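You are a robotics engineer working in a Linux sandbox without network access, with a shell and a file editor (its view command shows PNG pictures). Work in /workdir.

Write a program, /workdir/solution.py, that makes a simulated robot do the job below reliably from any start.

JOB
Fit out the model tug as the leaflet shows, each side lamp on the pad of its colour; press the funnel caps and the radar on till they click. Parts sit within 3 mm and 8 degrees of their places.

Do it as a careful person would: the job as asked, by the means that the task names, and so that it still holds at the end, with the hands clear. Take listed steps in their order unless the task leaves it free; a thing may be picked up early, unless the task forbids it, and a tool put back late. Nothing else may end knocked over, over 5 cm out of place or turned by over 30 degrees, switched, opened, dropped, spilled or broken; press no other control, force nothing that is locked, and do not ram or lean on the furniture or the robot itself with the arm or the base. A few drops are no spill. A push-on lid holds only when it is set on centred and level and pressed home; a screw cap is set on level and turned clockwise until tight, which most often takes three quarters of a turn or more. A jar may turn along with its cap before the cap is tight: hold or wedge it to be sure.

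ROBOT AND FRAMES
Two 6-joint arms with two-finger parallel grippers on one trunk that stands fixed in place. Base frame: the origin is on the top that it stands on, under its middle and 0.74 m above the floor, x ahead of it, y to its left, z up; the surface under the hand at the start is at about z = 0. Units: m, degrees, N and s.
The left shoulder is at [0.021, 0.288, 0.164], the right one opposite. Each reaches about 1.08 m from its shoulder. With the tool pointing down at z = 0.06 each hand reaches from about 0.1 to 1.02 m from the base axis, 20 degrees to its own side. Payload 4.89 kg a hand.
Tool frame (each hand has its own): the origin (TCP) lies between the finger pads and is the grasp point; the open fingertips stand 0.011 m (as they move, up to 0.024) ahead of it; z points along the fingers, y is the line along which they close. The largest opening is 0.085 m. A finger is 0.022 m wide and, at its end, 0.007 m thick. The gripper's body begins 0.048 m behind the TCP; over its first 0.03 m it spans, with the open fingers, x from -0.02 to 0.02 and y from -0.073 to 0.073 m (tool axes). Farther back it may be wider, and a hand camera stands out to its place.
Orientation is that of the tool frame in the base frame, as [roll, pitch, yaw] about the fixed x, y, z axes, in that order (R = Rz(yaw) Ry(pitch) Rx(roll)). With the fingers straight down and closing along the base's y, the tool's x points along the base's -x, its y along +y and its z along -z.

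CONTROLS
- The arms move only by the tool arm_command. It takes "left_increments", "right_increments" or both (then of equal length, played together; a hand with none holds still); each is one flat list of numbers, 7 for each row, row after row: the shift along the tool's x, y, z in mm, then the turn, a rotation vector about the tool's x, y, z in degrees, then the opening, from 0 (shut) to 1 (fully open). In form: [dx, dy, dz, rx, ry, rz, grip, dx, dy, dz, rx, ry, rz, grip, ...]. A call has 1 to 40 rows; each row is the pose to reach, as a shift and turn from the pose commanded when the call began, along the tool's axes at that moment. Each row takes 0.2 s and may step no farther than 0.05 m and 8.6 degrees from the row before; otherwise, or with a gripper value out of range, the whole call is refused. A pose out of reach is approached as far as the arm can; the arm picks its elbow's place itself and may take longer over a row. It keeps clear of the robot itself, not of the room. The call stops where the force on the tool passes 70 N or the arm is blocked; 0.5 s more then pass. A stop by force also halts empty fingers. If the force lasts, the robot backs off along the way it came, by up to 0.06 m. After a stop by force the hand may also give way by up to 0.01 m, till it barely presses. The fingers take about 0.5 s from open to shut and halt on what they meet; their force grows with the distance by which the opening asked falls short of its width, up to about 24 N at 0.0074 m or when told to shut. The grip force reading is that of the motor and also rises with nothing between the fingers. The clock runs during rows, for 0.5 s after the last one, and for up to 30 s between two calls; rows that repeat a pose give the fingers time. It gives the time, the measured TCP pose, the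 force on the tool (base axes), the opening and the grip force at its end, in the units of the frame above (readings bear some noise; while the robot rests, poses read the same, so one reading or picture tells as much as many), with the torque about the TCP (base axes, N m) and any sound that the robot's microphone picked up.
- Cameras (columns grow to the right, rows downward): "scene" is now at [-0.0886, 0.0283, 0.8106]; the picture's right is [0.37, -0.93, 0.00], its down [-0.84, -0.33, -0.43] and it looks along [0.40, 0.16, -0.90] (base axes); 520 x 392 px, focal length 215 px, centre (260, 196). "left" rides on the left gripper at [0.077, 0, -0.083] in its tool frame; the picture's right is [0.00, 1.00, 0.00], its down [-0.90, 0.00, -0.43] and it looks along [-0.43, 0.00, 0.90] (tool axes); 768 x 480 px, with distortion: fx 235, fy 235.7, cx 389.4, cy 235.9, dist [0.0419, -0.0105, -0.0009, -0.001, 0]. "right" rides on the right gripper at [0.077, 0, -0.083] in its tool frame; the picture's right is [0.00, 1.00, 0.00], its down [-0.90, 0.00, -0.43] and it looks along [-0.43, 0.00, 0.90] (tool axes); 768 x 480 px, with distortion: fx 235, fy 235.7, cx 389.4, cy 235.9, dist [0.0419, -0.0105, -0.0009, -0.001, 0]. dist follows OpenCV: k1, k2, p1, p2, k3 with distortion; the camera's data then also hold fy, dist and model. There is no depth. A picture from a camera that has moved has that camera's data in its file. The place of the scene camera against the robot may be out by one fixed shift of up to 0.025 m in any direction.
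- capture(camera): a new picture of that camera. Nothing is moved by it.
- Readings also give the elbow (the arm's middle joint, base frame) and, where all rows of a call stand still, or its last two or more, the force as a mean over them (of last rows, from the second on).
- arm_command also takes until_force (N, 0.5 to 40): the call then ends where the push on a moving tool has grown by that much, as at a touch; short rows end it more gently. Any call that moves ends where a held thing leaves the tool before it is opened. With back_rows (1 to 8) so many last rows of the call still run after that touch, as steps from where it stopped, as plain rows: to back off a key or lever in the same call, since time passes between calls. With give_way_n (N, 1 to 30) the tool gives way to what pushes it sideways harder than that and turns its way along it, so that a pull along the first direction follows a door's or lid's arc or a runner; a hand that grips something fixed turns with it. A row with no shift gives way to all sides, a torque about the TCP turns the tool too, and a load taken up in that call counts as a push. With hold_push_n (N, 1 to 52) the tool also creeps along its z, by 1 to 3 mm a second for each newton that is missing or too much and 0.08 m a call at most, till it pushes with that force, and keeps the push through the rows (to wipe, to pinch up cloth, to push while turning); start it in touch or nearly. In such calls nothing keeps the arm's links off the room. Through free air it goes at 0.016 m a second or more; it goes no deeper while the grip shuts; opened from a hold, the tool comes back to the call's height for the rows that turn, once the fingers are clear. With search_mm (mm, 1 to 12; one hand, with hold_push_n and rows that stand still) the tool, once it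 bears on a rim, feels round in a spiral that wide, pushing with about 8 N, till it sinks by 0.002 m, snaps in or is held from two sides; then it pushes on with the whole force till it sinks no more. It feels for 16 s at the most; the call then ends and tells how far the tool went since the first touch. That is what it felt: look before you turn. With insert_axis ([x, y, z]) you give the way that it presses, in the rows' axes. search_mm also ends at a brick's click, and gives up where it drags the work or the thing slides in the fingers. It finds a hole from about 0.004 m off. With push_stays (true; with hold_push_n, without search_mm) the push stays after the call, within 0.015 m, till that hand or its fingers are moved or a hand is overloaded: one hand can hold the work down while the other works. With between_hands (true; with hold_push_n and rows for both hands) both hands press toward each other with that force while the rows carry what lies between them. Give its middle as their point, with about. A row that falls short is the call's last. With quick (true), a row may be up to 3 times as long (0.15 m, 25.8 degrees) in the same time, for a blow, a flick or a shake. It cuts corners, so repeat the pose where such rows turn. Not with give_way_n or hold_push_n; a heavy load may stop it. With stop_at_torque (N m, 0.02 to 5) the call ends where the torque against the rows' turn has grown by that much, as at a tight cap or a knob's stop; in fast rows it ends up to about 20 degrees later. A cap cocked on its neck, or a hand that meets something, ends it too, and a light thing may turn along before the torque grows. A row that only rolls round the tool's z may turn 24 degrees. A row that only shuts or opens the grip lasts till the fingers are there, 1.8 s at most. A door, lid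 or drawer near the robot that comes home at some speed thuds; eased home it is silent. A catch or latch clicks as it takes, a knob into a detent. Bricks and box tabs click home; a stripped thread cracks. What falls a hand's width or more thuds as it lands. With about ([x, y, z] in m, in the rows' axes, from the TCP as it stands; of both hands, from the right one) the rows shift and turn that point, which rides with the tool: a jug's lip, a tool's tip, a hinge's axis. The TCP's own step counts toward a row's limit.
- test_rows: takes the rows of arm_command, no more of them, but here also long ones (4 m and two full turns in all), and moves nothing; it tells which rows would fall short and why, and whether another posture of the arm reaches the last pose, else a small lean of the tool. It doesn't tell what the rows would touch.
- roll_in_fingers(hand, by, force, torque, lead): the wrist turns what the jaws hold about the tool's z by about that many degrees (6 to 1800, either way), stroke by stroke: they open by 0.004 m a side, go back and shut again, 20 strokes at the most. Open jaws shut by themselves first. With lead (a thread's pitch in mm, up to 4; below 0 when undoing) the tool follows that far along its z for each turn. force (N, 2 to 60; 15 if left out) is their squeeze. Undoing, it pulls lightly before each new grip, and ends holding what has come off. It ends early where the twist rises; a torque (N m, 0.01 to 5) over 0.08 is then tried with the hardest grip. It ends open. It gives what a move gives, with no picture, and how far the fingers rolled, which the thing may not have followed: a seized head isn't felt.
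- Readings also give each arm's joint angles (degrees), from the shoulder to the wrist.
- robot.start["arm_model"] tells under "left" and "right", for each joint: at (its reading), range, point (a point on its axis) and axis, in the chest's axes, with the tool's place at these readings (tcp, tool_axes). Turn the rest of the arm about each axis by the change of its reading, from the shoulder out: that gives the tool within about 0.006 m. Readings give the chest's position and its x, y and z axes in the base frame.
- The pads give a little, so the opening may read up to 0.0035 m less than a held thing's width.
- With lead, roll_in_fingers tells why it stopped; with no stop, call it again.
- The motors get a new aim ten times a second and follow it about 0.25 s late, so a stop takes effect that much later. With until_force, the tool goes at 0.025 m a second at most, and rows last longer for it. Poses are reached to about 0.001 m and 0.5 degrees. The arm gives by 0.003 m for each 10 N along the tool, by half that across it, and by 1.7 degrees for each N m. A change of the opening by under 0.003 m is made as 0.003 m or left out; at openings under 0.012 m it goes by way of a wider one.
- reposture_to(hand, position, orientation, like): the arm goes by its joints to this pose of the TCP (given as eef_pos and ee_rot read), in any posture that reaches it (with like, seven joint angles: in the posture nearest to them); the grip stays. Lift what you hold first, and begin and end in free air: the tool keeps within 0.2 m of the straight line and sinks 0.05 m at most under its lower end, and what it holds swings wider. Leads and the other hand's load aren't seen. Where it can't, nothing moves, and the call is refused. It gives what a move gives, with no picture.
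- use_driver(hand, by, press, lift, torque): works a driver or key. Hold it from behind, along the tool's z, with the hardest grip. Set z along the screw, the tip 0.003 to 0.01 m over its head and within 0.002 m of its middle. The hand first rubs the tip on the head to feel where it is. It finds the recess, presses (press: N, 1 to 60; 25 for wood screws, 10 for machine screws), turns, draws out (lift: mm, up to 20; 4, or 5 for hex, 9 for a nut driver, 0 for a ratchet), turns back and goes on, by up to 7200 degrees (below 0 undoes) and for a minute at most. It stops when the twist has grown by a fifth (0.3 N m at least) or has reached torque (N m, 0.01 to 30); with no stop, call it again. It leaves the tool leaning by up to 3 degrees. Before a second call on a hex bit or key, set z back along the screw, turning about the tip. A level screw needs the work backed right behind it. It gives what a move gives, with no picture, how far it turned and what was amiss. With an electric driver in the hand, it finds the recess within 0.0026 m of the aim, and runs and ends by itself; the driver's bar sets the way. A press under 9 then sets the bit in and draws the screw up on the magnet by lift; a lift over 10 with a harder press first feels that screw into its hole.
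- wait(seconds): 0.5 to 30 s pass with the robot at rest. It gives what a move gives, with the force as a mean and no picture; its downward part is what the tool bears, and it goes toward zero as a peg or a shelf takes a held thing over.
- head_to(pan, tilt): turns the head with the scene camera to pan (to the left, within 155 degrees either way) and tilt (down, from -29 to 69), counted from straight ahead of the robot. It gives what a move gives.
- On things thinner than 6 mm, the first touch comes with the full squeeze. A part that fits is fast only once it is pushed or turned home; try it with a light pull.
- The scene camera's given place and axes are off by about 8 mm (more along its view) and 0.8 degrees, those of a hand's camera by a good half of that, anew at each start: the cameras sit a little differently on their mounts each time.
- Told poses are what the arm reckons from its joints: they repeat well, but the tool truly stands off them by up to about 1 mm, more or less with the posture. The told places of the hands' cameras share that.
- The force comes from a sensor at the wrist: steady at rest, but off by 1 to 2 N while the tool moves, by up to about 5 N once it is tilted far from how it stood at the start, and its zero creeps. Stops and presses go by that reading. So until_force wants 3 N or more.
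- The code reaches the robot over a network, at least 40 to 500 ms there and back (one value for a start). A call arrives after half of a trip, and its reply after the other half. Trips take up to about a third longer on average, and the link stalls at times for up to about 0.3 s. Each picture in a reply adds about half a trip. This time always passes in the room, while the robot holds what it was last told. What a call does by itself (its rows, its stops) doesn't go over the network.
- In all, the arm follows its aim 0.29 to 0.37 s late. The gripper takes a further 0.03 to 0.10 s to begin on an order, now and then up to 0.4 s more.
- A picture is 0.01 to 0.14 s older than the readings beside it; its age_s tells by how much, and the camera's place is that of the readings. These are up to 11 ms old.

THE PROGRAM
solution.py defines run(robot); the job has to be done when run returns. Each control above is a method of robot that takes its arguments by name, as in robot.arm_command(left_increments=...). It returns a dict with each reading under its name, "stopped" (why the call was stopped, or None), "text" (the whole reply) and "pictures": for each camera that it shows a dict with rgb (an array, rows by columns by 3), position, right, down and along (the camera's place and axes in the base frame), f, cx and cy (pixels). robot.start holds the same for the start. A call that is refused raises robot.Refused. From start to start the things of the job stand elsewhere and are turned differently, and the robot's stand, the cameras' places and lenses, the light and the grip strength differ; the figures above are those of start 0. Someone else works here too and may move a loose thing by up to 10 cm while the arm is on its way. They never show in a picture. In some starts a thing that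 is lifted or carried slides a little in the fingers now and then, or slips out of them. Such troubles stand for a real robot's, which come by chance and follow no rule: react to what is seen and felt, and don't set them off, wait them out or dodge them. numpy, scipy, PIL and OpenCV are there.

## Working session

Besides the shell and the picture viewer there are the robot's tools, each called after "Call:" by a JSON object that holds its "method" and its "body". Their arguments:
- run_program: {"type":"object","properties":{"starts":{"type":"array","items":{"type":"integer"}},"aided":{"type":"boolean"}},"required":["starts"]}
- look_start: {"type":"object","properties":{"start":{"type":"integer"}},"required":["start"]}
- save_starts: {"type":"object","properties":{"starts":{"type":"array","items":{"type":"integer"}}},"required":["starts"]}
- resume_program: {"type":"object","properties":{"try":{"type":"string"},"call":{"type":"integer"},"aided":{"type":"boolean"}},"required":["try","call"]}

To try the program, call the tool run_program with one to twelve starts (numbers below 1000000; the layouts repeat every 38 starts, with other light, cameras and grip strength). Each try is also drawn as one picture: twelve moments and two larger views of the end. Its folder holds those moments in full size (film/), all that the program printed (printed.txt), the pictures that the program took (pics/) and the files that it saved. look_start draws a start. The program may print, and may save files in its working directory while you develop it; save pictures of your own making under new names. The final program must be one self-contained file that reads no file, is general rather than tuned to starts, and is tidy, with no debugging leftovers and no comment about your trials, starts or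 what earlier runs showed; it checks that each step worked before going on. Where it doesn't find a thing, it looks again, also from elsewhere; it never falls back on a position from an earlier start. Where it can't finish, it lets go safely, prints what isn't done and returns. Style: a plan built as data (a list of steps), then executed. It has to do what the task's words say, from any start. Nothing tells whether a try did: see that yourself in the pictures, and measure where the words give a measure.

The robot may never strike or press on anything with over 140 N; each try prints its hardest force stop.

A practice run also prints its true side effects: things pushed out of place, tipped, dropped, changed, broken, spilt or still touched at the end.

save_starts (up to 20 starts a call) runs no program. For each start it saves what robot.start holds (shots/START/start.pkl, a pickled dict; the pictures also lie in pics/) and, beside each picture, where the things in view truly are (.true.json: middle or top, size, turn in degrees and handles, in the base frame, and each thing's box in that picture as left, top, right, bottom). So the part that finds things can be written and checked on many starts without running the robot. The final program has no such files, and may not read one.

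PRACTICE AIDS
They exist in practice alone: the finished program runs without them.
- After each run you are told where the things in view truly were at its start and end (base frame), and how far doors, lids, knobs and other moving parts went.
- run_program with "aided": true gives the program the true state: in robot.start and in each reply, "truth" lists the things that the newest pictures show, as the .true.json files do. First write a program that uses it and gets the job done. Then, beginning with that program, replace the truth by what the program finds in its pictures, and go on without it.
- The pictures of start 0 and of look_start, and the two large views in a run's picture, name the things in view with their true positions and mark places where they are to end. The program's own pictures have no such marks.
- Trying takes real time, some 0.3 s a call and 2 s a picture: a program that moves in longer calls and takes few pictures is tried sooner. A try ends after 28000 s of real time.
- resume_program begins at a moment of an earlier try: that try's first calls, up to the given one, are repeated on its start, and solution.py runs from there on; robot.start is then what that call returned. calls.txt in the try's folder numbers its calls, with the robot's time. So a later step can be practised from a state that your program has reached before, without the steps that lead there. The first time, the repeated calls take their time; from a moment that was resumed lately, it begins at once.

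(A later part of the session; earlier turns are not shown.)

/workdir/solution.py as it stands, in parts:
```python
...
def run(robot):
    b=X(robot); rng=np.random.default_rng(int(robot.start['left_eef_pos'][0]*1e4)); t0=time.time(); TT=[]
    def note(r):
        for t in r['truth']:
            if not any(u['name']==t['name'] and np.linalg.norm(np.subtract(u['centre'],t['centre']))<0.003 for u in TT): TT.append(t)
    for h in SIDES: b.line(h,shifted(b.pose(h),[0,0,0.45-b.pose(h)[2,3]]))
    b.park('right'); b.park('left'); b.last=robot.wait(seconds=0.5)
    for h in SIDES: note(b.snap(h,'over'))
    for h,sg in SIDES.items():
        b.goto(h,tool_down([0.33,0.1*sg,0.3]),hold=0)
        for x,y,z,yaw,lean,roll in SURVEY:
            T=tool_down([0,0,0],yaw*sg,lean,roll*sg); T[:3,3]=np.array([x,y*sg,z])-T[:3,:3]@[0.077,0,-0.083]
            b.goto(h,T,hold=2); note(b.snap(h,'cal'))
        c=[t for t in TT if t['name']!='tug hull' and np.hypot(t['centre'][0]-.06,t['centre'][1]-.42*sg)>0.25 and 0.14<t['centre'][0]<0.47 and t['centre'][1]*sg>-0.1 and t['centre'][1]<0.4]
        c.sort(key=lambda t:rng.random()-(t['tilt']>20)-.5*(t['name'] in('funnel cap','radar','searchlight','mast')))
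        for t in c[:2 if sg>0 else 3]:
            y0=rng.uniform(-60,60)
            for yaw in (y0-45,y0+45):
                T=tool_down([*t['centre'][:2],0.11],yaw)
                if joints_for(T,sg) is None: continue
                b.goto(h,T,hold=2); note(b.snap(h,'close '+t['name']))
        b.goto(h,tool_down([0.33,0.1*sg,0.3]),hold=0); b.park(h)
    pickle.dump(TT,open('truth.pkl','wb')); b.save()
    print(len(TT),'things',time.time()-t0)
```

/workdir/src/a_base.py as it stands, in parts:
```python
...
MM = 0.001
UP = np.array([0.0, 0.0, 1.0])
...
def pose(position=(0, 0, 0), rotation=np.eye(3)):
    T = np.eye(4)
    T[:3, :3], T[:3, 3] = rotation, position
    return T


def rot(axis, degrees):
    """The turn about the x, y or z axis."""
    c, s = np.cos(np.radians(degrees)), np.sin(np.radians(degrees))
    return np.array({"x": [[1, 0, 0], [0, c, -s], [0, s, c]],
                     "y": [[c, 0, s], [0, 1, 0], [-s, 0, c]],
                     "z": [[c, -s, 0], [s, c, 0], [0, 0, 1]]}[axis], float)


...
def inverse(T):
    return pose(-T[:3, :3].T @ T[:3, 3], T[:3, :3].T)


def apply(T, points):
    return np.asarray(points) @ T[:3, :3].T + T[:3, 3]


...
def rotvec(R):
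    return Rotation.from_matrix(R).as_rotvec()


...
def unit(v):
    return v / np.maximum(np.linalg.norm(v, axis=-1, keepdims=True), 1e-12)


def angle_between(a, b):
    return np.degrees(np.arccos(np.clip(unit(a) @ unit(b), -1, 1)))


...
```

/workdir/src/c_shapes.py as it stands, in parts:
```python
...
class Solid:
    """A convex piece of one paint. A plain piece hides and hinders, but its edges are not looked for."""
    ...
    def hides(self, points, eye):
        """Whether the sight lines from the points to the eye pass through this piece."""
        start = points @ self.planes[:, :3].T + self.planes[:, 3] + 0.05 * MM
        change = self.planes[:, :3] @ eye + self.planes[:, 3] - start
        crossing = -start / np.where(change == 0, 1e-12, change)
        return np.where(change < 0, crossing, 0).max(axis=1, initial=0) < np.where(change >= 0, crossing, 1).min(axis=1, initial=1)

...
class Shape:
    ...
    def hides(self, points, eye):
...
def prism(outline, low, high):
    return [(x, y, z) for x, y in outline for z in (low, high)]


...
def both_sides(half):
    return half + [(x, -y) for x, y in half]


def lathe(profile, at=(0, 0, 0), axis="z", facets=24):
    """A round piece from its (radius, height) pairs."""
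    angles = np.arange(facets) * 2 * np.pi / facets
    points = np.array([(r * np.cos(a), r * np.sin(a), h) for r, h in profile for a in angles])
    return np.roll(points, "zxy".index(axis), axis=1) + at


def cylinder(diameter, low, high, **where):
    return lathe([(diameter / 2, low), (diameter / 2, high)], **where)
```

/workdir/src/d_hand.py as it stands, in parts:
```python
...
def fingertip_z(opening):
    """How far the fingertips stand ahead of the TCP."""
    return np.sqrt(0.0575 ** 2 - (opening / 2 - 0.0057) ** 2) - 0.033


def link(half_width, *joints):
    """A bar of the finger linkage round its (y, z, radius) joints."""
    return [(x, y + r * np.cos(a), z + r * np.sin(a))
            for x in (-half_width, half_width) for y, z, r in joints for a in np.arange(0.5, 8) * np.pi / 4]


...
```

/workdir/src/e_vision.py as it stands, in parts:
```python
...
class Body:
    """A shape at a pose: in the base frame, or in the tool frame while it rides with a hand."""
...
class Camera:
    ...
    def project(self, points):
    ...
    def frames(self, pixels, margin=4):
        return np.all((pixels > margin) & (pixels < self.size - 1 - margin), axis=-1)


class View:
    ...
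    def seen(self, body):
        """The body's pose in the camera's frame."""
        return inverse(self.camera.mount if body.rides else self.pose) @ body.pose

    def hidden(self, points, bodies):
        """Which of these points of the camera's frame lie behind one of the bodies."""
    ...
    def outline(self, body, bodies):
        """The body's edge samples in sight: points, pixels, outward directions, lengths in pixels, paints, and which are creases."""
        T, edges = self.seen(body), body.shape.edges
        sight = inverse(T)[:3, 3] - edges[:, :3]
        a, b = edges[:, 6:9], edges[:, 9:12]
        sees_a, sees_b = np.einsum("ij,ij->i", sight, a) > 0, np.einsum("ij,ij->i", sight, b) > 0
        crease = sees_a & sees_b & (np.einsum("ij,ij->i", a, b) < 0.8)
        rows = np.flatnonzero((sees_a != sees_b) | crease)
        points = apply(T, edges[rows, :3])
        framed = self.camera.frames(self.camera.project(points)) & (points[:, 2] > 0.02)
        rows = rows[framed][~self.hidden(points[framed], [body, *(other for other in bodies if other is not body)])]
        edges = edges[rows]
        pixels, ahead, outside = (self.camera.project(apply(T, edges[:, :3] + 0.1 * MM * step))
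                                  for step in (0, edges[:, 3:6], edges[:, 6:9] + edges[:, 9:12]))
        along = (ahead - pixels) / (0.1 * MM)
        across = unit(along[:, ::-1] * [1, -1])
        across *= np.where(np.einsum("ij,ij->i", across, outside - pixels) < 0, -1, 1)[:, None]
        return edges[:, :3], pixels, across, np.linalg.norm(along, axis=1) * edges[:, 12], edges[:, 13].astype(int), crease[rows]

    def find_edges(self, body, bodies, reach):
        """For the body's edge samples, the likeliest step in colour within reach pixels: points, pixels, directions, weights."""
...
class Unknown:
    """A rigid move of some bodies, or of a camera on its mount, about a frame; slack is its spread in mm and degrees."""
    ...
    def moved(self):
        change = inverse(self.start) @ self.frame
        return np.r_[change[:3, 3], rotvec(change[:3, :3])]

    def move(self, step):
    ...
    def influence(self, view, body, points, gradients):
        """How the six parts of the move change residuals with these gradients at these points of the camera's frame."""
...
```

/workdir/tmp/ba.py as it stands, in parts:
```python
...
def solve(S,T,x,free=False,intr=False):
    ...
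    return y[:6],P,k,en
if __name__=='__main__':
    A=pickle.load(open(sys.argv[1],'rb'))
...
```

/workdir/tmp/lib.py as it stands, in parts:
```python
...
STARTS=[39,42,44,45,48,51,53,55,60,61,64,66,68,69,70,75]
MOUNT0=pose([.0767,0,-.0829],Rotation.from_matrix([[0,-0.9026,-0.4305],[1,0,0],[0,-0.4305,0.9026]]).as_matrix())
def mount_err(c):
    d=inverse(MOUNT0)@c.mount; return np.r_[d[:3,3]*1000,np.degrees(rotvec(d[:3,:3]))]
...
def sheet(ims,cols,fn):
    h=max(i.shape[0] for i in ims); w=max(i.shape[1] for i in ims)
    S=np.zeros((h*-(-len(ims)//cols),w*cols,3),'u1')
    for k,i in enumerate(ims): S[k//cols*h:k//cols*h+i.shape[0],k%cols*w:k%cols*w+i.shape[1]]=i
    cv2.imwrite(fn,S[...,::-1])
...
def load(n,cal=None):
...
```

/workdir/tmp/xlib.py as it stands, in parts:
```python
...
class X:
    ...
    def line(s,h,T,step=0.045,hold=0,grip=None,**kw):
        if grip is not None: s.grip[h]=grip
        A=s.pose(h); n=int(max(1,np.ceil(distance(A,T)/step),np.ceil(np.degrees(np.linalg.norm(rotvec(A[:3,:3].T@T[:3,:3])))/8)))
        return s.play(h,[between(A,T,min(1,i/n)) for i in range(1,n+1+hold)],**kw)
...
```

View /workdir/tmp/a.png

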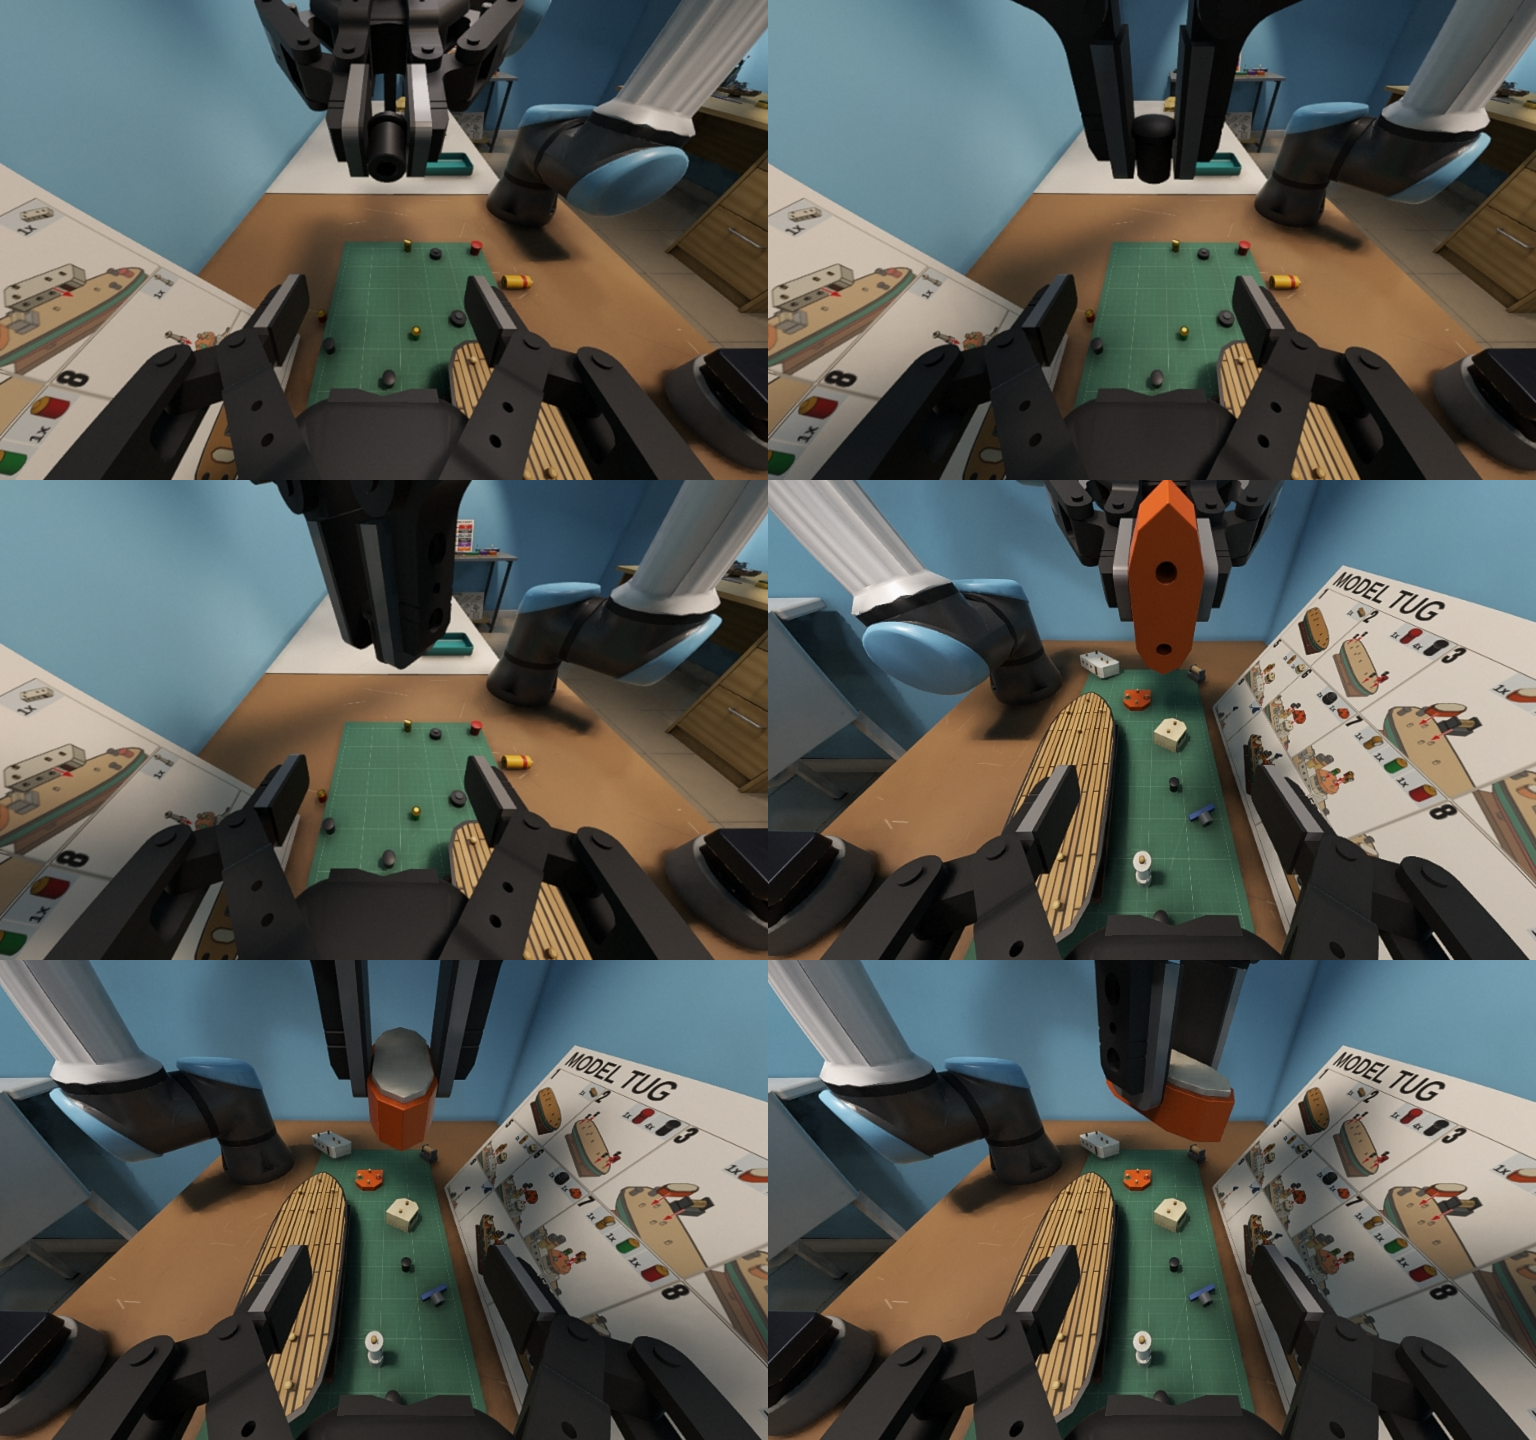

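```bash
cd /workdir; cat > tmp/t.py <<'E'
exec(open('tmp/lib.py').read())
A=pickle.load(open('runs/006_start33/shots.pkl','rb'))
ims=[]
for i in (6,7,16,17,21,22,26,27,41,42,46,47,51,52):
    p=A[i]; c=(385,140) if i<35 else (395,130); r=55 if i<35 else 100
    if i in(16,17): c=(385,160);r=80
    ims.append(cv2.resize((255*(p['rgb'][c[1]-r:c[1]+r,c[0]-r:c[0]+r]/255.)**.6).astype('u1'),(260,260),interpolation=cv2.INTER_CUBIC))
best=pickle.load(open('tmp/best.pkl','rb'))
C=[]
for n in STARTS:
    V,M,TT=load(n)
    for v in V['left']+V['right']:
        for t in TT:
            if t['name'] in('capstan','mast','searchlight','funnel cap'):
                P=apply(inverse(v.pose),t['centre']); uv=v.camera.project(P)
                el=angle_between(v.pose[:3,3]-t['centre'],UP)
                if 40<uv[0]<720 and 30<uv[1]<255 and (t['tilt']>70 or el>48):
                    r=int(np.linalg.norm(t['size'])*.5/P[2]*235*1.2)+3
                    C.append((t['name'],np.linalg.norm(P),cv2.getRectSubPix(v.rgb,(2*r,2*r),tuple(map(float,uv)))))
for nm in ('capstan','mast','searchlight','funnel cap'):
    for c in sorted([c for c in C if c[0]==nm],key=lambda c:c[1])[:4]: ims.append(cv2.resize((255*(c[2]/255.)**.7).astype('u1'),(260,260),interpolation=cv2.INTER_CUBIC))
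sheet(ims,6,'tmp/a.png')
E
python tmp/t.py
```

```text
(no output)
```

View /workdir/tmp/a.png

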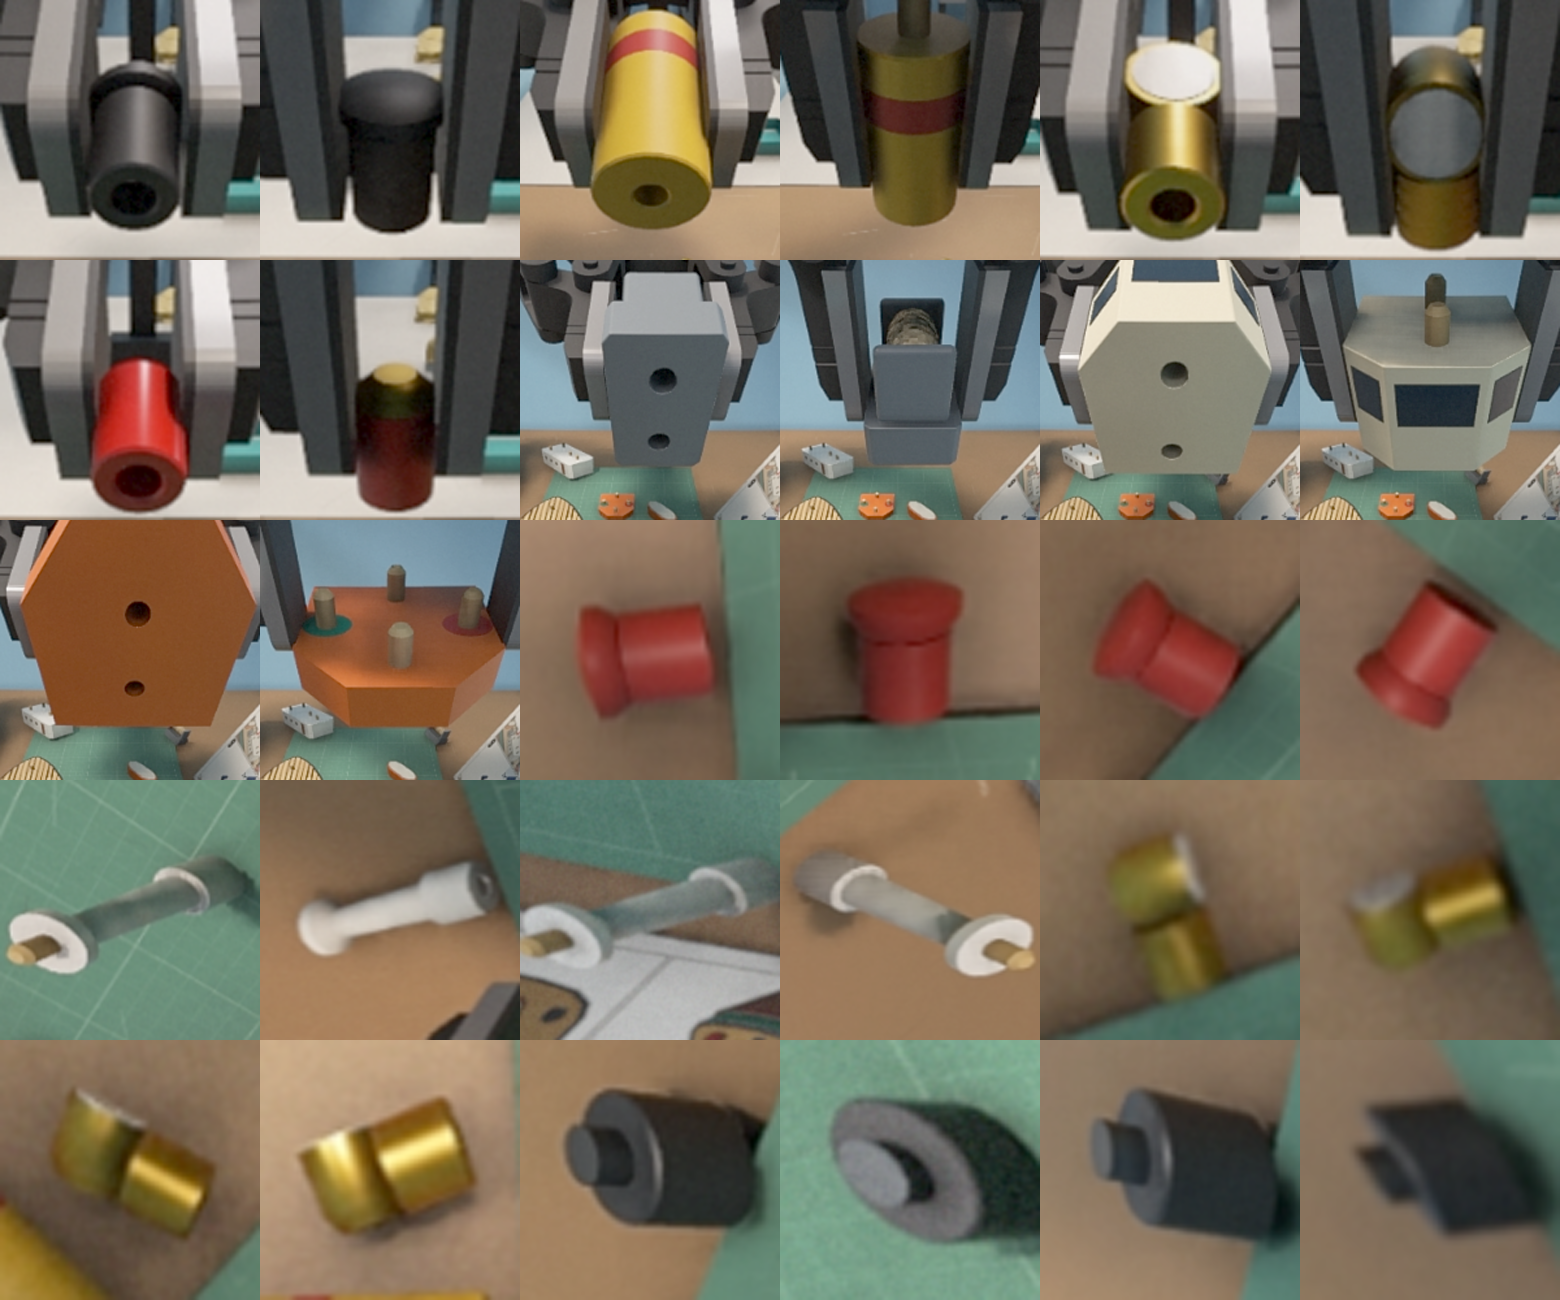

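```bash
cd /workdir; cat > tmp/measure.py <<'E'
exec(open('tmp/lib.py').read())
import json
def peg(x,y,z,h,P): 
    g=P['peg']; return ('peg',lathe([(g['r'],0),(g['r'],h-g['c']),(g['r2'],h)],at=(x,y,z),facets=16))
def rect(x0,x1,y,c0,c1=None):
    c1=c1 or (c0,c0); return both_sides([(x0,y-c0),(x0+c0,y),(x1-c1[0],y),(x1,y-c1[1])])
P={'peg':dict(r=3,r2=1.9,c=1.3),
'tug hull':dict(z=65,h=10,rim=1.8,rz=5,**{f'x{i}':x for i,x in enumerate((-168,-161,-141,-110,-40,40,80,113,144,160,168))},**{f'y{i}':x for i,x in enumerate((22,36.5,46.5,50.5,52,52,48.5,41,27,13,3))},a=-148,ay=23,b=-112,by=17,c=-66,cy=10,d=-18,e=62,f=107,fy=27,g=138),
'deckhouse':dict(x0=-59,x1=59,y=29,c0=4,c1=6,c2=6,z=27,h=10,a=-41,ay=14,b=20,c=44),
'wheelhouse':dict(x0=-24,x1=24,y=23,c1=13,c2=12,z=29,h=9,a=-11,b=11),
'wheelhouse roof':dict(x0=-31,x1=31,y=29,c1=18,c2=17,z=12,h=9,a=-19,b=20,c=0,cy=21,pad=7),
'towing winch':dict(x=14,y=21,c=2,z=12,cx=11,y0=15,y1=19,top=32,r=8,dz=22),
'work boat':dict(x=12,y0=14,x1=8,y1=26,y2=33,z=14,k=.88,k2=.8,top=18,k3=.5),
'funnel':dict(r=11,z=40,h=8,b0=25,b1=32),
'funnel cap':dict(r=11.5,z=13,r2=5,top=16),
'mast':dict(r=7,z=13,r1=5,r2=4,z2=51.5,r3=9,z3=54,h=8),
'bollard':dict(r=6.5,z=14,r2=8,z2=17.5,r3=5,z3=19.3,top=20),
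'capstan':dict(r=8.5,z=17,r2=11,z2=22,r3=6,z3=24.3,top=25,r1=8),
'red side lamp':dict(r=6.5,z=14,z2=16.5,r2=3,top=20),
'searchlight':dict(r=7,z=13,dz=20,r2=7,x0=-7,x1=6.5,r3=5,x2=-3,r4=6),
'radar':dict(r=8,z=13,x=4.5,y=19,top=20),
'pads':dict(tip=0,L=37.5,w=11,t0=0,t1=1.5,t2=7.5,r=4,L2=37.5,w2=11)}
if os.path.exists('tmp/P.json'):
    for k,v in json.load(open('tmp/P.json')).items(): P[k].update({a:b for a,b in v.items() if a in P[k]})
def model(n,P):
    p=type('o',(),P[n])
    if n=='tug hull':
        o=np.array(both_sides([(P[n][f'x{i}'],P[n][f'y{i}']) for i in range(11)]))
        return [('deck',prism(o,p.z-.2,p.z)),('rim',prism(o*[1+p.rim/168,1+p.rim/52],p.z-p.rz,p.z-.2))]+[peg(x,y,p.z,p.h,P) for x,y in both_sides([(p.a,p.ay),(p.b,p.by),(p.c,p.cy),(p.f,p.fy)])+[(p.d,0),(p.e,0),(p.g,0)]]+[('rim',prism(o*[.99,.98],p.z-6,p.z-5)+prism(o*[.85,.6],12,13),True)]
    if n=='deckhouse': return [('white',prism(rect(p.x0,p.x1,p.y,p.c0,(p.c1,p.c2)),0,p.z))]+[peg(x,y,p.z,p.h,P) for x,y in [(p.a,p.ay),(p.a,-p.ay),(p.b,0),(p.c,0)]]
    if n=='wheelhouse': return [('cream',prism(both_sides([(p.x0,p.y),(p.x1-p.c1,p.y),(p.x1,p.y-p.c2)]),0,p.z))]+[peg(x,0,p.z,p.h,P) for x in (p.a,p.b)]
    if n=='wheelhouse roof': return [('orange',prism(both_sides([(p.x0,p.y),(p.x1-p.c1,p.y),(p.x1,p.y-p.c2)]),0,p.z))]+[peg(x,y,p.z,p.h,P) for x,y in ((p.a,0),(p.b,0),(p.c,p.cy),(p.c,-p.cy))]+[(c,cylinder(2*p.pad,p.z,p.z+.2,at=(p.c,s*p.cy,0))) for c,s in (('red',1),('green',-1))]
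    if n=='towing winch': return [('slate',prism(rect(-p.x,p.x,p.y,p.c),0,p.z))]+[('slate',box((-p.cx,p.cx),(s*p.y0,s*p.y1),(p.z,p.top))) for s in(1,-1)]+[('rope',cylinder(2*p.r,-p.y0,p.y0,at=(0,0,p.dz),axis='y'))]
    if n=='work boat':
        o=np.array(both_sides([(s*x,y) for s in(1,-1) for x,y in((p.x,p.y0),(p.x1,p.y1))]+[(0,p.y2)]))
        o2=o-(1-p.k)*12*unit(o*[1,.2])
        return [('orange',prism(o,0,p.z)),('white',prism(o2,p.z,p.z+2*p.k2)+[(0,s*p.y0*2*p.k3,p.top) for s in(1,-1)])]
    if n=='funnel': return [('yellow',cylinder(2*p.r,0,p.z)),('red',cylinder(2*p.r+.2,p.b0,p.b1)),peg(0,0,p.z,p.h,P)]
    if n=='funnel cap': return [('black',cylinder(2*p.r,0,p.z)),('black',cylinder(2*p.r2,p.z,p.top))]
    if n=='mast': return [('white',cylinder(2*p.r,0,p.z)),('white',lathe([(p.r1,p.z),(p.r2,p.z2)])),('white',cylinder(2*p.r3,p.z2,p.z3)),peg(0,0,p.z3,p.h,P)]
    if n=='bollard': return [('black',cylinder(2*p.r,0,p.z)),('black',lathe([(p.r,p.z),(p.r2,p.z2),(p.r3,p.z3),(0,p.top)]))]
    if n=='capstan': return [('red',cylinder(2*p.r,0,p.z)),('red',lathe([(p.r1,p.z),(p.r2,p.z2),(p.r3,p.z3),(0,p.top)]))]
    if n=='red side lamp': return [('red',cylinder(2*p.r,0,p.z)),('brass',lathe([(p.r,p.z),(p.r,p.z2),(p.r2,p.top)]))]
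    if n=='searchlight': return [('brass',cylinder(2*p.r,0,p.z)),('brass',lathe([(p.r3,p.x0),(p.r2,p.x2),(p.r2,p.x1)],at=(0,0,p.dz),axis='x')),('white',cylinder(2*p.r4,p.x1,p.x1+.5,at=(0,0,p.dz),axis='x'))]
    if n=='radar': return [('slate',cylinder(2*p.r,0,p.z)),('blue',box((-p.x,p.x),(-p.y,p.y),(p.z,p.top)))]
    if n=='pads':
        y,tip=42.6,fingertip_z(.0852)*1000+p.tip
        def o(w,L): return [(s*x,z) for s in(-1,1) for x,z in[(w,tip-L),(w,tip-p.r),(w-.3*p.r,tip-.3*p.r),(w-p.r,tip)]]
        return [(c,[(x,s*(y+t),z) for x,z in o(w,L) for t in sp]) for s in(-1,1) for c,sp,w,L in(('rubber',(p.t0,p.t1),p.w,p.L),('slate',(p.t1,p.t2),p.w2,p.L2))]+[('rubber',[(x,s*(y+t),z) for x,t,z in link(19.5,(7.5,tip-44.5,6.5),(0,tip-70,6.5))],True) for s in(1,-1)]
def build(n): return Shape([Solid(*a) for a in model(n,P)],2.5 if n=='tug hull' else 1.5 if n!='pads' else .7)
def corners(n,P): return np.vstack([np.array(a[1],float) for a in model(n,P)])
KEYS=[(n,k) for n in P for k in P[n]]
def dpoints(n,sh):
    C=corners(n,P); W=[]; off=0
    from scipy.spatial import cKDTree
    pts=[];I=[]
    for so in sh.solids:
        for i,(face,nb) in enumerate(zip(so.hull.simplices,so.hull.neighbors)):
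            for k,j in enumerate(nb):
                a,b=so.hull.equations[[i,j],:3]
                if j>i and a@b<.9999 and not so.plain:
                    u,v=np.delete(face,k); p,q=so.corners[[u,v]]; m=max(1,round(np.linalg.norm(q-p)/sh.spacing))
                    for s in range(m): pts.append(p+(q-p)*(s+.5)/m); I.append((u+off,v+off,(s+.5)/m))
        off+=len(so.corners)
    I=np.array(I); u,v,t=I[:,0].astype(int),I[:,1].astype(int),I[:,2:]
    cols=[i for i,(m,k) in enumerate(KEYS) if m==n or m=='peg']; D=[]
    for i in cols:
        m,k=KEYS[i]; P[m][k]+=.01; d=(corners(n,P)-C)/.01*MM; P[m][k]-=.01
        D.append((1-t)*d[u]+t*d[v])
    return cKDTree(pts),np.stack(D,-1),cols
if __name__=='__main__':
  state=pickle.load(open('tmp/state.pkl','rb')) if os.path.exists('tmp/state.pkl') else {}
  for it,reaches in enumerate(eval(sys.argv[1])):
    SH={n:build(n) for n in P if n!='peg'}; DP={n:dpoints(n,SH[n]) for n in SH}
    K=len(KEYS); HH=np.eye(K)*300; GG=np.zeros(K); stat={}
    for n in STARTS:
        V,M,TT=load(n)
        for h in V:
            cam=V[h][0].camera; B=[]; U=[]
            for i,t in enumerate(TT):
                nm=t['name'].replace('green','red')
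                if nm in SH and t['tilt']==0 and t['foot_top_z'][0] in(0,.008):
                    b=Body(nm,SH[nm],pose([*t['centre'][:2],t['foot_top_z'][0]],rot('z',t['yaw']))); b.i=i; B.append(b)
            U=[Unknown([cam],cam.mount,(3,3,3,.5,.5,.5))]+[Unknown([b],b.pose,(1.5,1.5,.4,.1,.1,1)) for b in B]
            if (n,h) in state:
                for u,f in zip(U,state[n,h]):
                    d=inverse(u.frame)@f; u.move(np.r_[d[:3,3],rotvec(d[:3,:3])])
            S=[]
            for v in V[h][1:]:
                for b in B:
                    c=apply(v.seen(b),b.shape.centre)
                    if c[2]>.04 and np.linalg.norm(c)<.33 and cam.frames(cam.project(c),-50 if 'hull' in b.name else 10): S.append((v,b))
            fit(U,S,B,reaches)
            state[n,h]=[u.frame for u in U]
            pad=Body('pads',SH['pads'],np.eye(4),True)
            slack=np.concatenate([u.slack for u in U]); m=len(slack)
            H=np.zeros((m+K,m+K)); g=np.zeros(m+K); H[:m,:m]=np.diag(10/slack**2); g[:m]=10*np.concatenate([u.moved for u in U])/slack**2
            for v,b in S+[(M[h],pad)]:
                r=reaches[-1]+1.5*(b is pad)
                local,pix,across,w=v.find_edges(b,B if b is not pad else [],r)
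                if len(w)==0: continue
                pts=apply(v.seen(b),local); e=np.einsum('ij,ij->i',cam.project(pts)-pix,across)
                gr=across*cam.focus/pts[:,2:]; gr=np.c_[gr,-np.einsum('ij,ij->i',gr,pts[:,:2])/pts[:,2]]
                J=np.zeros((len(e),m+K)); 
                if b is not pad or len(sys.argv)>2: J[:,:m]=np.hstack([u.influence(v,b,pts,gr) for u in U])
                tree,D,cols=DP[b.name]; J[:,m+np.array(cols)]=np.einsum('ni,nik->nk',gr@v.seen(b)[:3,:3],D[tree.query(local)[1]])
                stat.setdefault(b.name,[]).append(e[w>.3])
                w=w/(1+(e/(.5*r))**2)**2; H+=J.T@(J*w[:,None]); g+=J.T@(e*w)
            X=np.linalg.solve(H[:m,:m],np.c_[H[:m,m:],g[:m]]); HH+=H[m:,m:]-H[m:,:m]@X[:,:-1]; GG+=g[m:]-H[m:,:m]@X[:,-1]
            if it==len(eval(sys.argv[1]))-1: print(n,h,mount_err(cam),'mean off',np.mean([u.moved[:3] for u in U[1:]],0)*1000,'told-tcp',np.mean([v.told-(v.tool@MOUNT0)[:3,3] for v in V[h]],0)*1000)
    d=np.linalg.solve(HH,-GG)
    for (n,k),x in zip(KEYS,d): P[n][k]+=float(np.clip(1.4*x,-1.5,1.5)*(.1 if k[0]=='k' else 1))
    print(it,np.abs(d).max(),{k[:6]:float(np.median(np.abs(np.concatenate(v))).round(2)) for k,v in stat.items()},flush=True)
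    json.dump(P,open('tmp/P.json','w')); pickle.dump(state,open('tmp/state.pkl','wb'))
  for n in P: print(n,' '.join(f'{k}={v:.2f}' for k,v in P[n].items()))
E
rm -f tmp/P.json tmp/state.pkl; export OMP_NUM_THREADS=1; time python tmp/measure.py "[(6,4,3),(3,),(2.5,),(2,),(2,)]"
```

```text
0 1.3455100016341455 {'tug hu': 0.88, 'wheelh': 0.7, 'towing': 0.6, 'work b': 0.56, 'red si': 0.43, 'deckho': 0.38, 'pads': 0.85, 'funnel': 0.42, 'bollar': 0.36, 'mast': 0.63, 'search': 0.47, 'capsta': 0.3}
1 0.9418988802558471 {'tug hu': 0.79, 'wheelh': 0.41, 'towing': 0.47, 'work b': 0.51, 'red si': 0.31, 'deckho': 0.32, 'pads': 0.59, 'funnel': 0.3, 'bollar': 0.28, 'mast': 0.48, 'search': 0.34, 'capsta': 0.27}
2 0.52795050456037 {'tug hu': 0.64, 'wheelh': 0.33, 'towing': 0.4, 'work b': 0.52, 'red si': 0.28, 'deckho': 0.27, 'pads': 0.61, 'funnel': 0.29, 'bollar': 0.25, 'mast': 0.37, 'search': 0.32, 'capsta': 0.26}
3 0.35564667410882 {'tug hu': 0.53, 'wheelh': 0.3, 'towing': 0.39, 'work b': 0.54, 'red si': 0.28, 'deckho': 0.24, 'pads': 0.58, 'funnel': 0.28, 'bollar': 0.23, 'mast': 0.3, 'search': 0.31, 'capsta': 0.24}
39 left [-0.11 -2.07 14.91 -0.21 -0.14  0.09] mean off [-0.11  0.15  0.16] told-tcp [ 0.31 -0.87 -0.08]
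39 right [-3.68  3.01  1.26  0.11  0.03 -0.29] mean off [-0.05  0.09  0.3 ] told-tcp [-0.05 -0.31  0.01]
42 left [ 6.04 -1.26 -5.7  -0.    0.06  0.04] mean off [-0.04 -0.03  0.13] told-tcp [ 1.08  1.13 -0.04]
42 right [  0.64  -2.23 -11.    -0.63  -0.24   0.51] mean off [-0.12  0.24  0.03] told-tcp [ 0.63  0.47 -1.62]
44 left [ 0.02 -1.15 -1.12 -0.15  0.46 -0.02] mean off [-0.15  0.04 -0.04] told-tcp [ 0.04 -1.09 -0.02]
44 right [-0.78  0.5  11.14 -0.11  0.25  0.34] mean off [-0.31  0.02  0.18] told-tcp [-0.01 -0.31  0.13]
45 left [-0.29 -0.42  2.49 -0.02  0.32  0.67] mean off [-0.06 -0.   -0.12] told-tcp [-0.95  1.06 -0.06]
45 right [-1.93 -0.87  1.95 -0.47 -0.26  0.41] mean off [ 0.16  0.06 -0.08] told-tcp [-0.44  0.32  0.05]
48 left [-1.97  1.81 -8.1  -0.27  0.26  0.55] mean off [ 0.08  0.06 -0.01] told-tcp [-0.83  0.97 -0.01]
48 right [ 1.66 -0.62  1.65 -0.09  0.04 -0.02] mean off [-0.01 -0.02  0.03] told-tcp [-0.31  0.27  0.07]
51 left [ 1.27 -6.13  4.5   0.2   0.24 -0.11] mean off [-0.09 -0.07  0.29] told-tcp [-1.39  0.8  -0.03]
51 right [-2.39  1.91 -9.38 -0.09  0.17  0.08] mean off [0.04 0.13 0.1 ] told-tcp [-0.49  0.25 -0.03]
53 left [ 0.9   2.64 -6.78 -0.57 -0.2  -0.2 ] mean off [-0.06  0.06  0.17] told-tcp [-0.77  0.95 -0.05]
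53 right [ 1.93  0.18  7.05 -0.15  0.02 -0.01] mean off [ 0.15 -0.    0.17] told-tcp [-0.33  0.32  0.08]
55 left [ 0.34  0.1   0.49  0.25 -0.05 -0.2 ] mean off [-0.09  0.07  0.02] told-tcp [-1.05  1.12  0.06]
55 right [ 1.2  -3.91 -6.69  0.26 -0.2  -0.23] mean off [0.04 0.   0.59] told-tcp [-0.43  0.37  0.01]
60 left [-2.15 -1.8   4.46 -0.05  0.01  0.05] mean off [ 0.09 -0.03  0.01] told-tcp [-0.38  1.33 -0.09]
60 right [-0.47 -3.24 -4.53 -0.42  0.17 -0.16] mean off [-0.01 -0.    0.39] told-tcp [-0.31  0.4   0.  ]
61 left [-1.26 -5.42 -0.22  0.34  0.16 -0.24] mean off [-0.1   0.01  0.22] told-tcp [ 1.01  0.91 -0.06]
61 right [ 3.95 -1.15 -3.41  0.21  0.12  0.05] mean off [-0.03 -0.02  0.21] told-tcp [ 0.3   0.35 -0.03]
64 left [ 1.45 -0.26  6.35 -0.09  0.28  0.4 ] mean off [ 0.18 -0.04  0.16] told-tcp [-0.13  1.49 -0.09]
64 right [ 1.5   0.41 -2.25 -0.17  0.3   0.33] mean off [0.07 0.04 0.07] told-tcp [-0.13  0.46  0.09]
66 left [-2.82 -1.5   9.53  0.47 -0.31 -0.21] mean off [ 0.05 -0.01  0.25] told-tcp [ 0.99  0.61 -0.03]
66 right [ 3.62  0.97  6.47  0.32 -0.2   0.37] mean off [ 0.02 -0.05  0.47] told-tcp [0.24 0.24 0.05]
68 left [-1.6  -0.19  6.29  0.06  0.19  0.07] mean off [ 0.06  0.06 -0.09] told-tcp [ 0.68 -1.22 -0.13]
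68 right [-1.95 -4.07 -5.71  0.28 -0.11  0.1 ] mean off [0.   0.03 0.09] told-tcp [ 0.24 -0.37  0.01]
69 left [ 4.29 -0.64  0.25  0.31  0.2   0.19] mean off [-0.   -0.    0.11] told-tcp [-0.83  0.62  0.05]
69 right [-0.23 -1.08  3.37 -0.24  0.34 -0.32] mean off [ 0.04 -0.1   0.16] told-tcp [-0.33  0.16  0.  ]
70 left [-1.98  2.63  5.66 -0.47  0.09  0.11] mean off [-0.11 -0.   -0.01] told-tcp [0.87 0.26 0.  ]
70 right [ 1.02 -0.47 -3.28  0.29 -0.08  0.28] mean off [-0.24 -0.08  0.11] told-tcp [0.27 0.1  0.06]
75 left [ 0.15  0.86 -0.37  0.03  0.28 -0.36] mean off [-0.01  0.03  0.2 ] told-tcp [ 0.78 -0.42  0.08]
75 right [ 1.09 -0.92  4.77 -0.53  0.14 -0.05] mean off [0.12 0.02 0.12] told-tcp [ 0.22 -0.2   0.11]
4 0.36902314016169735 {'tug hu': 0.5, 'wheelh': 0.29, 'towing': 0.39, 'work b': 0.57, 'red si': 0.28, 'deckho': 0.23, 'pads': 0.56, 'funnel': 0.27, 'bollar': 0.23, 'mast': 0.28, 'search': 0.31, 'capsta': 0.24}
peg r=2.85 r2=2.04 c=1.72
tug hull z=65.99 h=10.03 rim=3.10 rz=2.18 x0=-168.02 x1=-160.70 x2=-142.19 x3=-109.21 x4=-40.08 x5=39.73 x6=81.29 x7=113.88 x8=143.38 x9=160.06 x10=167.30 y0=21.70 y1=35.48 y2=44.87 y3=49.42 y4=51.48 y5=51.36 y6=47.63 y7=40.42 y8=26.31 y9=12.81 y10=2.95 a=-148.16 ay=22.32 b=-112.15 by=16.44 c=-66.32 cy=9.98 d=-18.36 e=61.59 f=107.35 fy=26.96 g=138.82
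deckhouse x0=-59.02 x1=59.25 y=29.13 c0=6.16 c1=6.13 c2=6.22 z=27.48 h=9.46 a=-39.45 ay=14.56 b=20.05 c=42.15
wheelhouse x0=-24.40 x1=24.91 y=23.16 c1=11.10 c2=11.09 z=29.52 h=7.98 a=-12.27 b=11.72
wheelhouse roof x0=-30.97 x1=31.46 y=29.24 c1=18.14 c2=16.18 z=11.55 h=9.00 a=-19.74 b=20.26 c=-0.75 cy=20.98 pad=7.16
towing winch x=13.95 y=20.92 c=2.01 z=12.23 cx=9.47 y0=15.28 y1=18.62 top=31.08 r=7.49 dz=22.42
work boat x=11.03 y0=14.76 x1=7.65 y1=24.84 y2=31.49 z=18.35 k=0.90 k2=0.69 top=18.00 k3=0.50
funnel r=10.95 z=39.26 h=7.90 b0=25.50 b1=32.20
funnel cap r=11.34 z=11.38 r2=4.99 top=15.57
mast r=8.68 z=15.25 r1=5.77 r2=4.77 z2=52.45 r3=9.22 z3=54.84 h=7.69
bollard r=6.17 z=17.13 r2=8.06 z2=18.49 r3=5.14 z3=19.53 top=20.00
capstan r=8.69 z=19.53 r2=11.11 z2=22.53 r3=6.00 z3=24.30 top=25.00 r1=7.39
red side lamp r=6.40 z=15.75 z2=15.98 r2=3.10 top=19.72
searchlight r=6.80 z=13.11 dz=19.25 r2=6.82 x0=-6.40 x1=6.36 r3=4.83 x2=-3.17 r4=6.38
radar r=8.00 z=13.00 x=4.50 y=19.00 top=20.00
pads tip=1.20 L=38.20 w=11.95 t0=0.68 t1=0.92 t2=6.69 r=6.18 L2=38.73 w2=11.01
real	1m28.803s
user	1m27.622s
sys	0m0.724s
```

```bash
cd /workdir; cat > tmp/collect.py <<'E'
__name__='x'; exec(open('tmp/measure.py').read())
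from scipy.spatial import cKDTree
state=pickle.load(open('tmp/state.pkl','rb'))
P['work boat'].update(z=14,x=12,y2=33,k=.88); P['funnel cap']['z']=13
SH={n:build(n) for n in P if n!='peg'}
SH['green side lamp']=Shape([Solid('green' if a[0]=='red' else a[0],a[1]) for a in model('red side lamp',P)])
out=[]; rng=np.random.default_rng(0); cal={}
for n in STARTS:
    V,M,TT=load(n)
    for h in V:
        cam=V[h][0].camera; cam.mount=cal[n,h]=state[n,h][0]; B=[]; k=1
        for t in TT:
            nm=t['name']
            if nm in SH and t['tilt']==0 and t['foot_top_z'][0] in(0,.008): B.append(Body(nm,SH[nm],state[n,h][k])); k+=1
        C=np.array([t['centre'] for t in TT if t['size'][0]<.2]); hull=[t for t in TT if t['name']=='tug hull'][0]
        mat=[t for s in [TT]+[json.load(open(f'shots/{n%38}/pics/000_{c}.true.json'))['things'] for c in('left','right','scene')] for t in s if t['name']=='tug project board']
        for vi,v in enumerate(V[h][1:]):
            rec={}
            def grab(pts): return cv2.remap(v.rgb,cam.project(pts).astype('f4')[None],None,cv2.INTER_LINEAR)[0]
            for b in B:
                T=v.seen(b); c=apply(T,b.shape.centre)
                if c[2]<.04 or np.linalg.norm(c)>.36: continue
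                sk=b.shape.skin; pts=apply(T,sk[:,:3]); cs=-np.einsum('ij,ij->i',unit(pts),sk[:,3:6]@T[:3,:3].T)
                ok=(cs>rng.random(len(cs)))&cam.frames(cam.project(pts))&(pts[:,2]>.03)
                if b.name=='tug hull': ok&=(sk[:,2]>.064)&((sk[:,2]>.0661)|(rng.random(len(cs))<.2))
                sk,pts=sk[ok],pts[ok]
                if not len(pts): continue
                o=v.outline(b,B); o=o[1][~o[5]]
                if not len(o): continue
                ok=~v.hidden(pts*.999,B)&(cKDTree(o).query(cam.project(pts))[0]>1.3)
                if ok.any():
                    col=grab(pts[ok])
                    for p in np.unique(sk[ok,6]): rec.setdefault(list(PAINTS)[int(p)],[]).append(col[sk[ok,6]==p][:200])
            if mat:
                G=np.c_[rng.uniform(.1,.5,3000),rng.uniform(-.5,.5,3000),np.full(3000,.006)]
                L=np.abs(apply(inverse(pose(mat[0]['centre'],rot('z',mat[0]['yaw']))),G))[:,:2]-[.39,.14]
                pts=apply(inverse(v.pose),G); uv=cam.project(pts); eye=v.pose[:3,3]
                ok=cam.frames(uv)&(uv[:,1]<265)&(pts[:,2]>.05)&(np.linalg.norm(pts,axis=1)<.36)&(cKDTree(C).query(G)[0]>.06)&(np.hypot(G[:,0]-.06,abs(G[:,1])-.42)>.13)
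                ok&=~Solid('mat',box((-185,185),(-70,70),(-50,50))).hides(apply(inverse(pose(hull['centre'],rot('z',hull['yaw']))),G),apply(inverse(pose(hull['centre'],rot('z',hull['yaw']))),eye))
                for nm,m in(('mat',L.max(1)<-.008),('table',L.max(1)>.008)):
                    if (ok&m).any(): rec[nm]=[grab(pts[ok&m])[:300]]
            out.append((n,h,vi,{k:np.vstack(x) for k,x in rec.items()},v.rgb[:270:6,::6].copy()))
pickle.dump(out,open('tmp/pix.pkl','wb')); pickle.dump(cal,open('tmp/cal.pkl','wb'))
for n,h,vi,rec,im in out:
    if vi in(1,3) and 'mat' in rec and len(rec['mat'])>20: print(n,h,vi,np.percentile(rec['mat'],75,axis=0),np.percentile(rec['table'],75,axis=0) if 'table' in rec else '',im.mean().round())
E
python tmp/collect.py; python -c "import matplotlib; print(matplotlib.__version__)"
```

```text
39 left 1 [ 86. 133. 106.] [142.5  103.25  68.  ] 86.0
39 left 3 [ 85. 131. 104.] [131.  96.  64.] 94.0
39 right 1 [ 93. 139. 111.]  101.0
39 right 3 [ 84.75 128.   102.75] [181. 144. 107.] 128.0
42 left 1 [ 82. 135. 110.]  112.0
42 left 3 [ 87. 140. 115.] [147. 115.  80.] 95.0
42 right 1 [ 79. 122.  99.] [172.   137.25 101.25] 101.0
42 right 3 [ 73.   115.    93.75] [175.   142.25 110.  ] 120.0
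45 left 1 [ 89. 135. 106.] [160. 114.  72.] 108.0
45 left 3 [ 96. 144. 113.] [147. 106.  71.] 103.0
45 right 1 [ 85. 128.  99.]  108.0
45 right 3 [ 88.25 129.25 101.25] [167.  127.5  96. ] 117.0
48 left 1 [101.   149.   116.25]  108.0
48 left 3 [103. 152. 119.] [164. 117.  78.] 106.0
48 right 1 [ 78. 122.  99.]  82.0
48 right 3 [ 91.   142.75 116.  ] [177.   142.75 108.75] 132.0
55 left 1 [ 78. 120.  93.] [161.  123.5  89.5] 99.0
55 left 3 [ 76. 117.  90.] [120.25  87.    56.25] 86.0
55 right 1 [ 76.  116.5  92. ]  95.0
55 right 3 [ 77.   118.    94.75] [159. 124.  94.] 112.0
66 left 1 [ 84. 134. 115.] [154.  116.5  81. ] 93.0
66 left 3 [ 88. 139. 120.] [141. 108.  79.] 109.0
66 right 1 [ 68. 109.  88.]  87.0
66 right 3 [ 80. 126. 104.] [152.75 122.    92.75] 112.0
69 left 1 [ 87. 135. 107.]  101.0
69 left 3 [100. 152. 122.] [156.   114.25  78.  ] 100.0
69 right 1 [105. 162. 131.] [207. 163. 119.] 121.0
69 right 3 [ 95. 147. 119.] [199. 163. 123.] 141.0
75 left 1 [62. 95. 74.] [122.   85.   52.5] 83.0
75 left 3 [ 75.   113.25  88.  ] [119.  85.  56.] 79.0
75 right 1 [43. 72. 58.]  87.0
75 right 3 [ 65. 101.  79.] [137. 107.  80.] 89.0Traceback (most recent call last):
  File "<string>", line 1, in <module>
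    import matplotlib; print(matplotlib.__version__)
    ^^^^^^^^^^^^^^^^^
ModuleNotFoundError: No module named 'matplotlib'
```

```bash
cd /workdir; cat > tmp/t.py <<'E'
exec(open('tmp/lib.py').read())
out=pickle.load(open('tmp/pix.pkl','rb')); D={}
for n,h,vi,rec,im in out:
    for k,x in rec.items(): D.setdefault(k,[]).append(x)
ims=[]
for k,x in D.items():
    x=np.vstack(x); x=x[np.random.permutation(len(x))[:6000]]; L=np.log(x+20.)
    u,v,l=L[:,0]-L[:,1],L[:,2]-L[:,1],L.mean(1)
    im=np.full((400,260,3),235,'u1'); cv2.line(im,(90,0),(90,400),(150,150,150)); cv2.line(im,(0,70),(260,70),(150,150,150)); cv2.line(im,(0,220),(260,220),(0,0,0))
    for a,b,c,col in zip(u,v,l,x):
        cv2.circle(im,(int(90+a*110),int(70-b*110)),0,tuple(map(int,col*.8)),-1); cv2.circle(im,(int(90+(a-b*.5)*90),int(395-(c-3)*65)),0,tuple(map(int,col*.8)),-1)
    cv2.putText(im,k,(170,15),0,.5,(0,0,0)); ims.append(im); print(k,len(x),np.median(x,0),np.percentile(np.c_[u,v,l],[5,50,95],axis=0).T.ravel())
sheet(ims,6,'tmp/a.png')
E
python tmp/t.py
```

```text
deck 6000 [172. 136.  87.] [ 0.12  0.2   0.28 -0.46 -0.35 -0.2   4.21  5.    5.3 ]
rim 2947 [78. 74. 66.] [-0.13  0.05  0.2  -0.28 -0.07  0.01  3.98  4.53  5.02]
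peg 6000 [128.   98.5  61. ] [ 0.05  0.2   0.46 -0.58 -0.38 -0.17  3.98  4.72  5.31]
white 6000 [127. 127. 116.] [-0.17 -0.    0.09 -0.15 -0.08 -0.02  4.26  4.96  5.56]
red 6000 [91. 32. 22.] [ 0.31  0.74  1.1  -0.47 -0.14 -0.04  3.55  4.12  4.95]
orange 6000 [116.  50.  21.] [ 0.32  0.62  0.77 -0.75 -0.54 -0.3   3.71  4.29  5.1 ]
green 6000 [13. 57. 24.] [-1.15 -0.74 -0.24 -0.68 -0.49 -0.18  3.45  3.87  4.82]
mat 6000 [ 80.  123.   98.5] [-0.42 -0.36 -0.32 -0.22 -0.19 -0.11  4.27  4.78  4.97]
table 6000 [151. 113.  79.] [ 0.1   0.23  0.29 -0.35 -0.28 -0.17  4.13  4.87  5.2 ]
brass 6000 [91. 72. 21.] [-0.13  0.17  0.31 -1.03 -0.8  -0.48  3.76  4.31  5.18]
slate 6000 [48. 54. 53.] [-0.23 -0.07  0.02 -0.07 -0.01  0.06  3.67  4.27  4.95]
rope 6000 [152. 130.  91.] [ 0.04  0.13  0.17 -0.34 -0.28 -0.18  4.18  4.95  5.26]
black 6000 [38. 39. 39.] [-0.26 -0.02  0.08 -0.15 -0.03  0.05  3.31  4.07  4.8 ]
yellow 6000 [84. 61. 18.] [ 0.    0.2   0.56 -1.02 -0.73 -0.32  3.76  4.2   5.22]
cream 6000 [103. 102.  77.] [-0.24  0.    0.08 -0.28 -0.19 -0.09  3.86  4.73  5.52]
```

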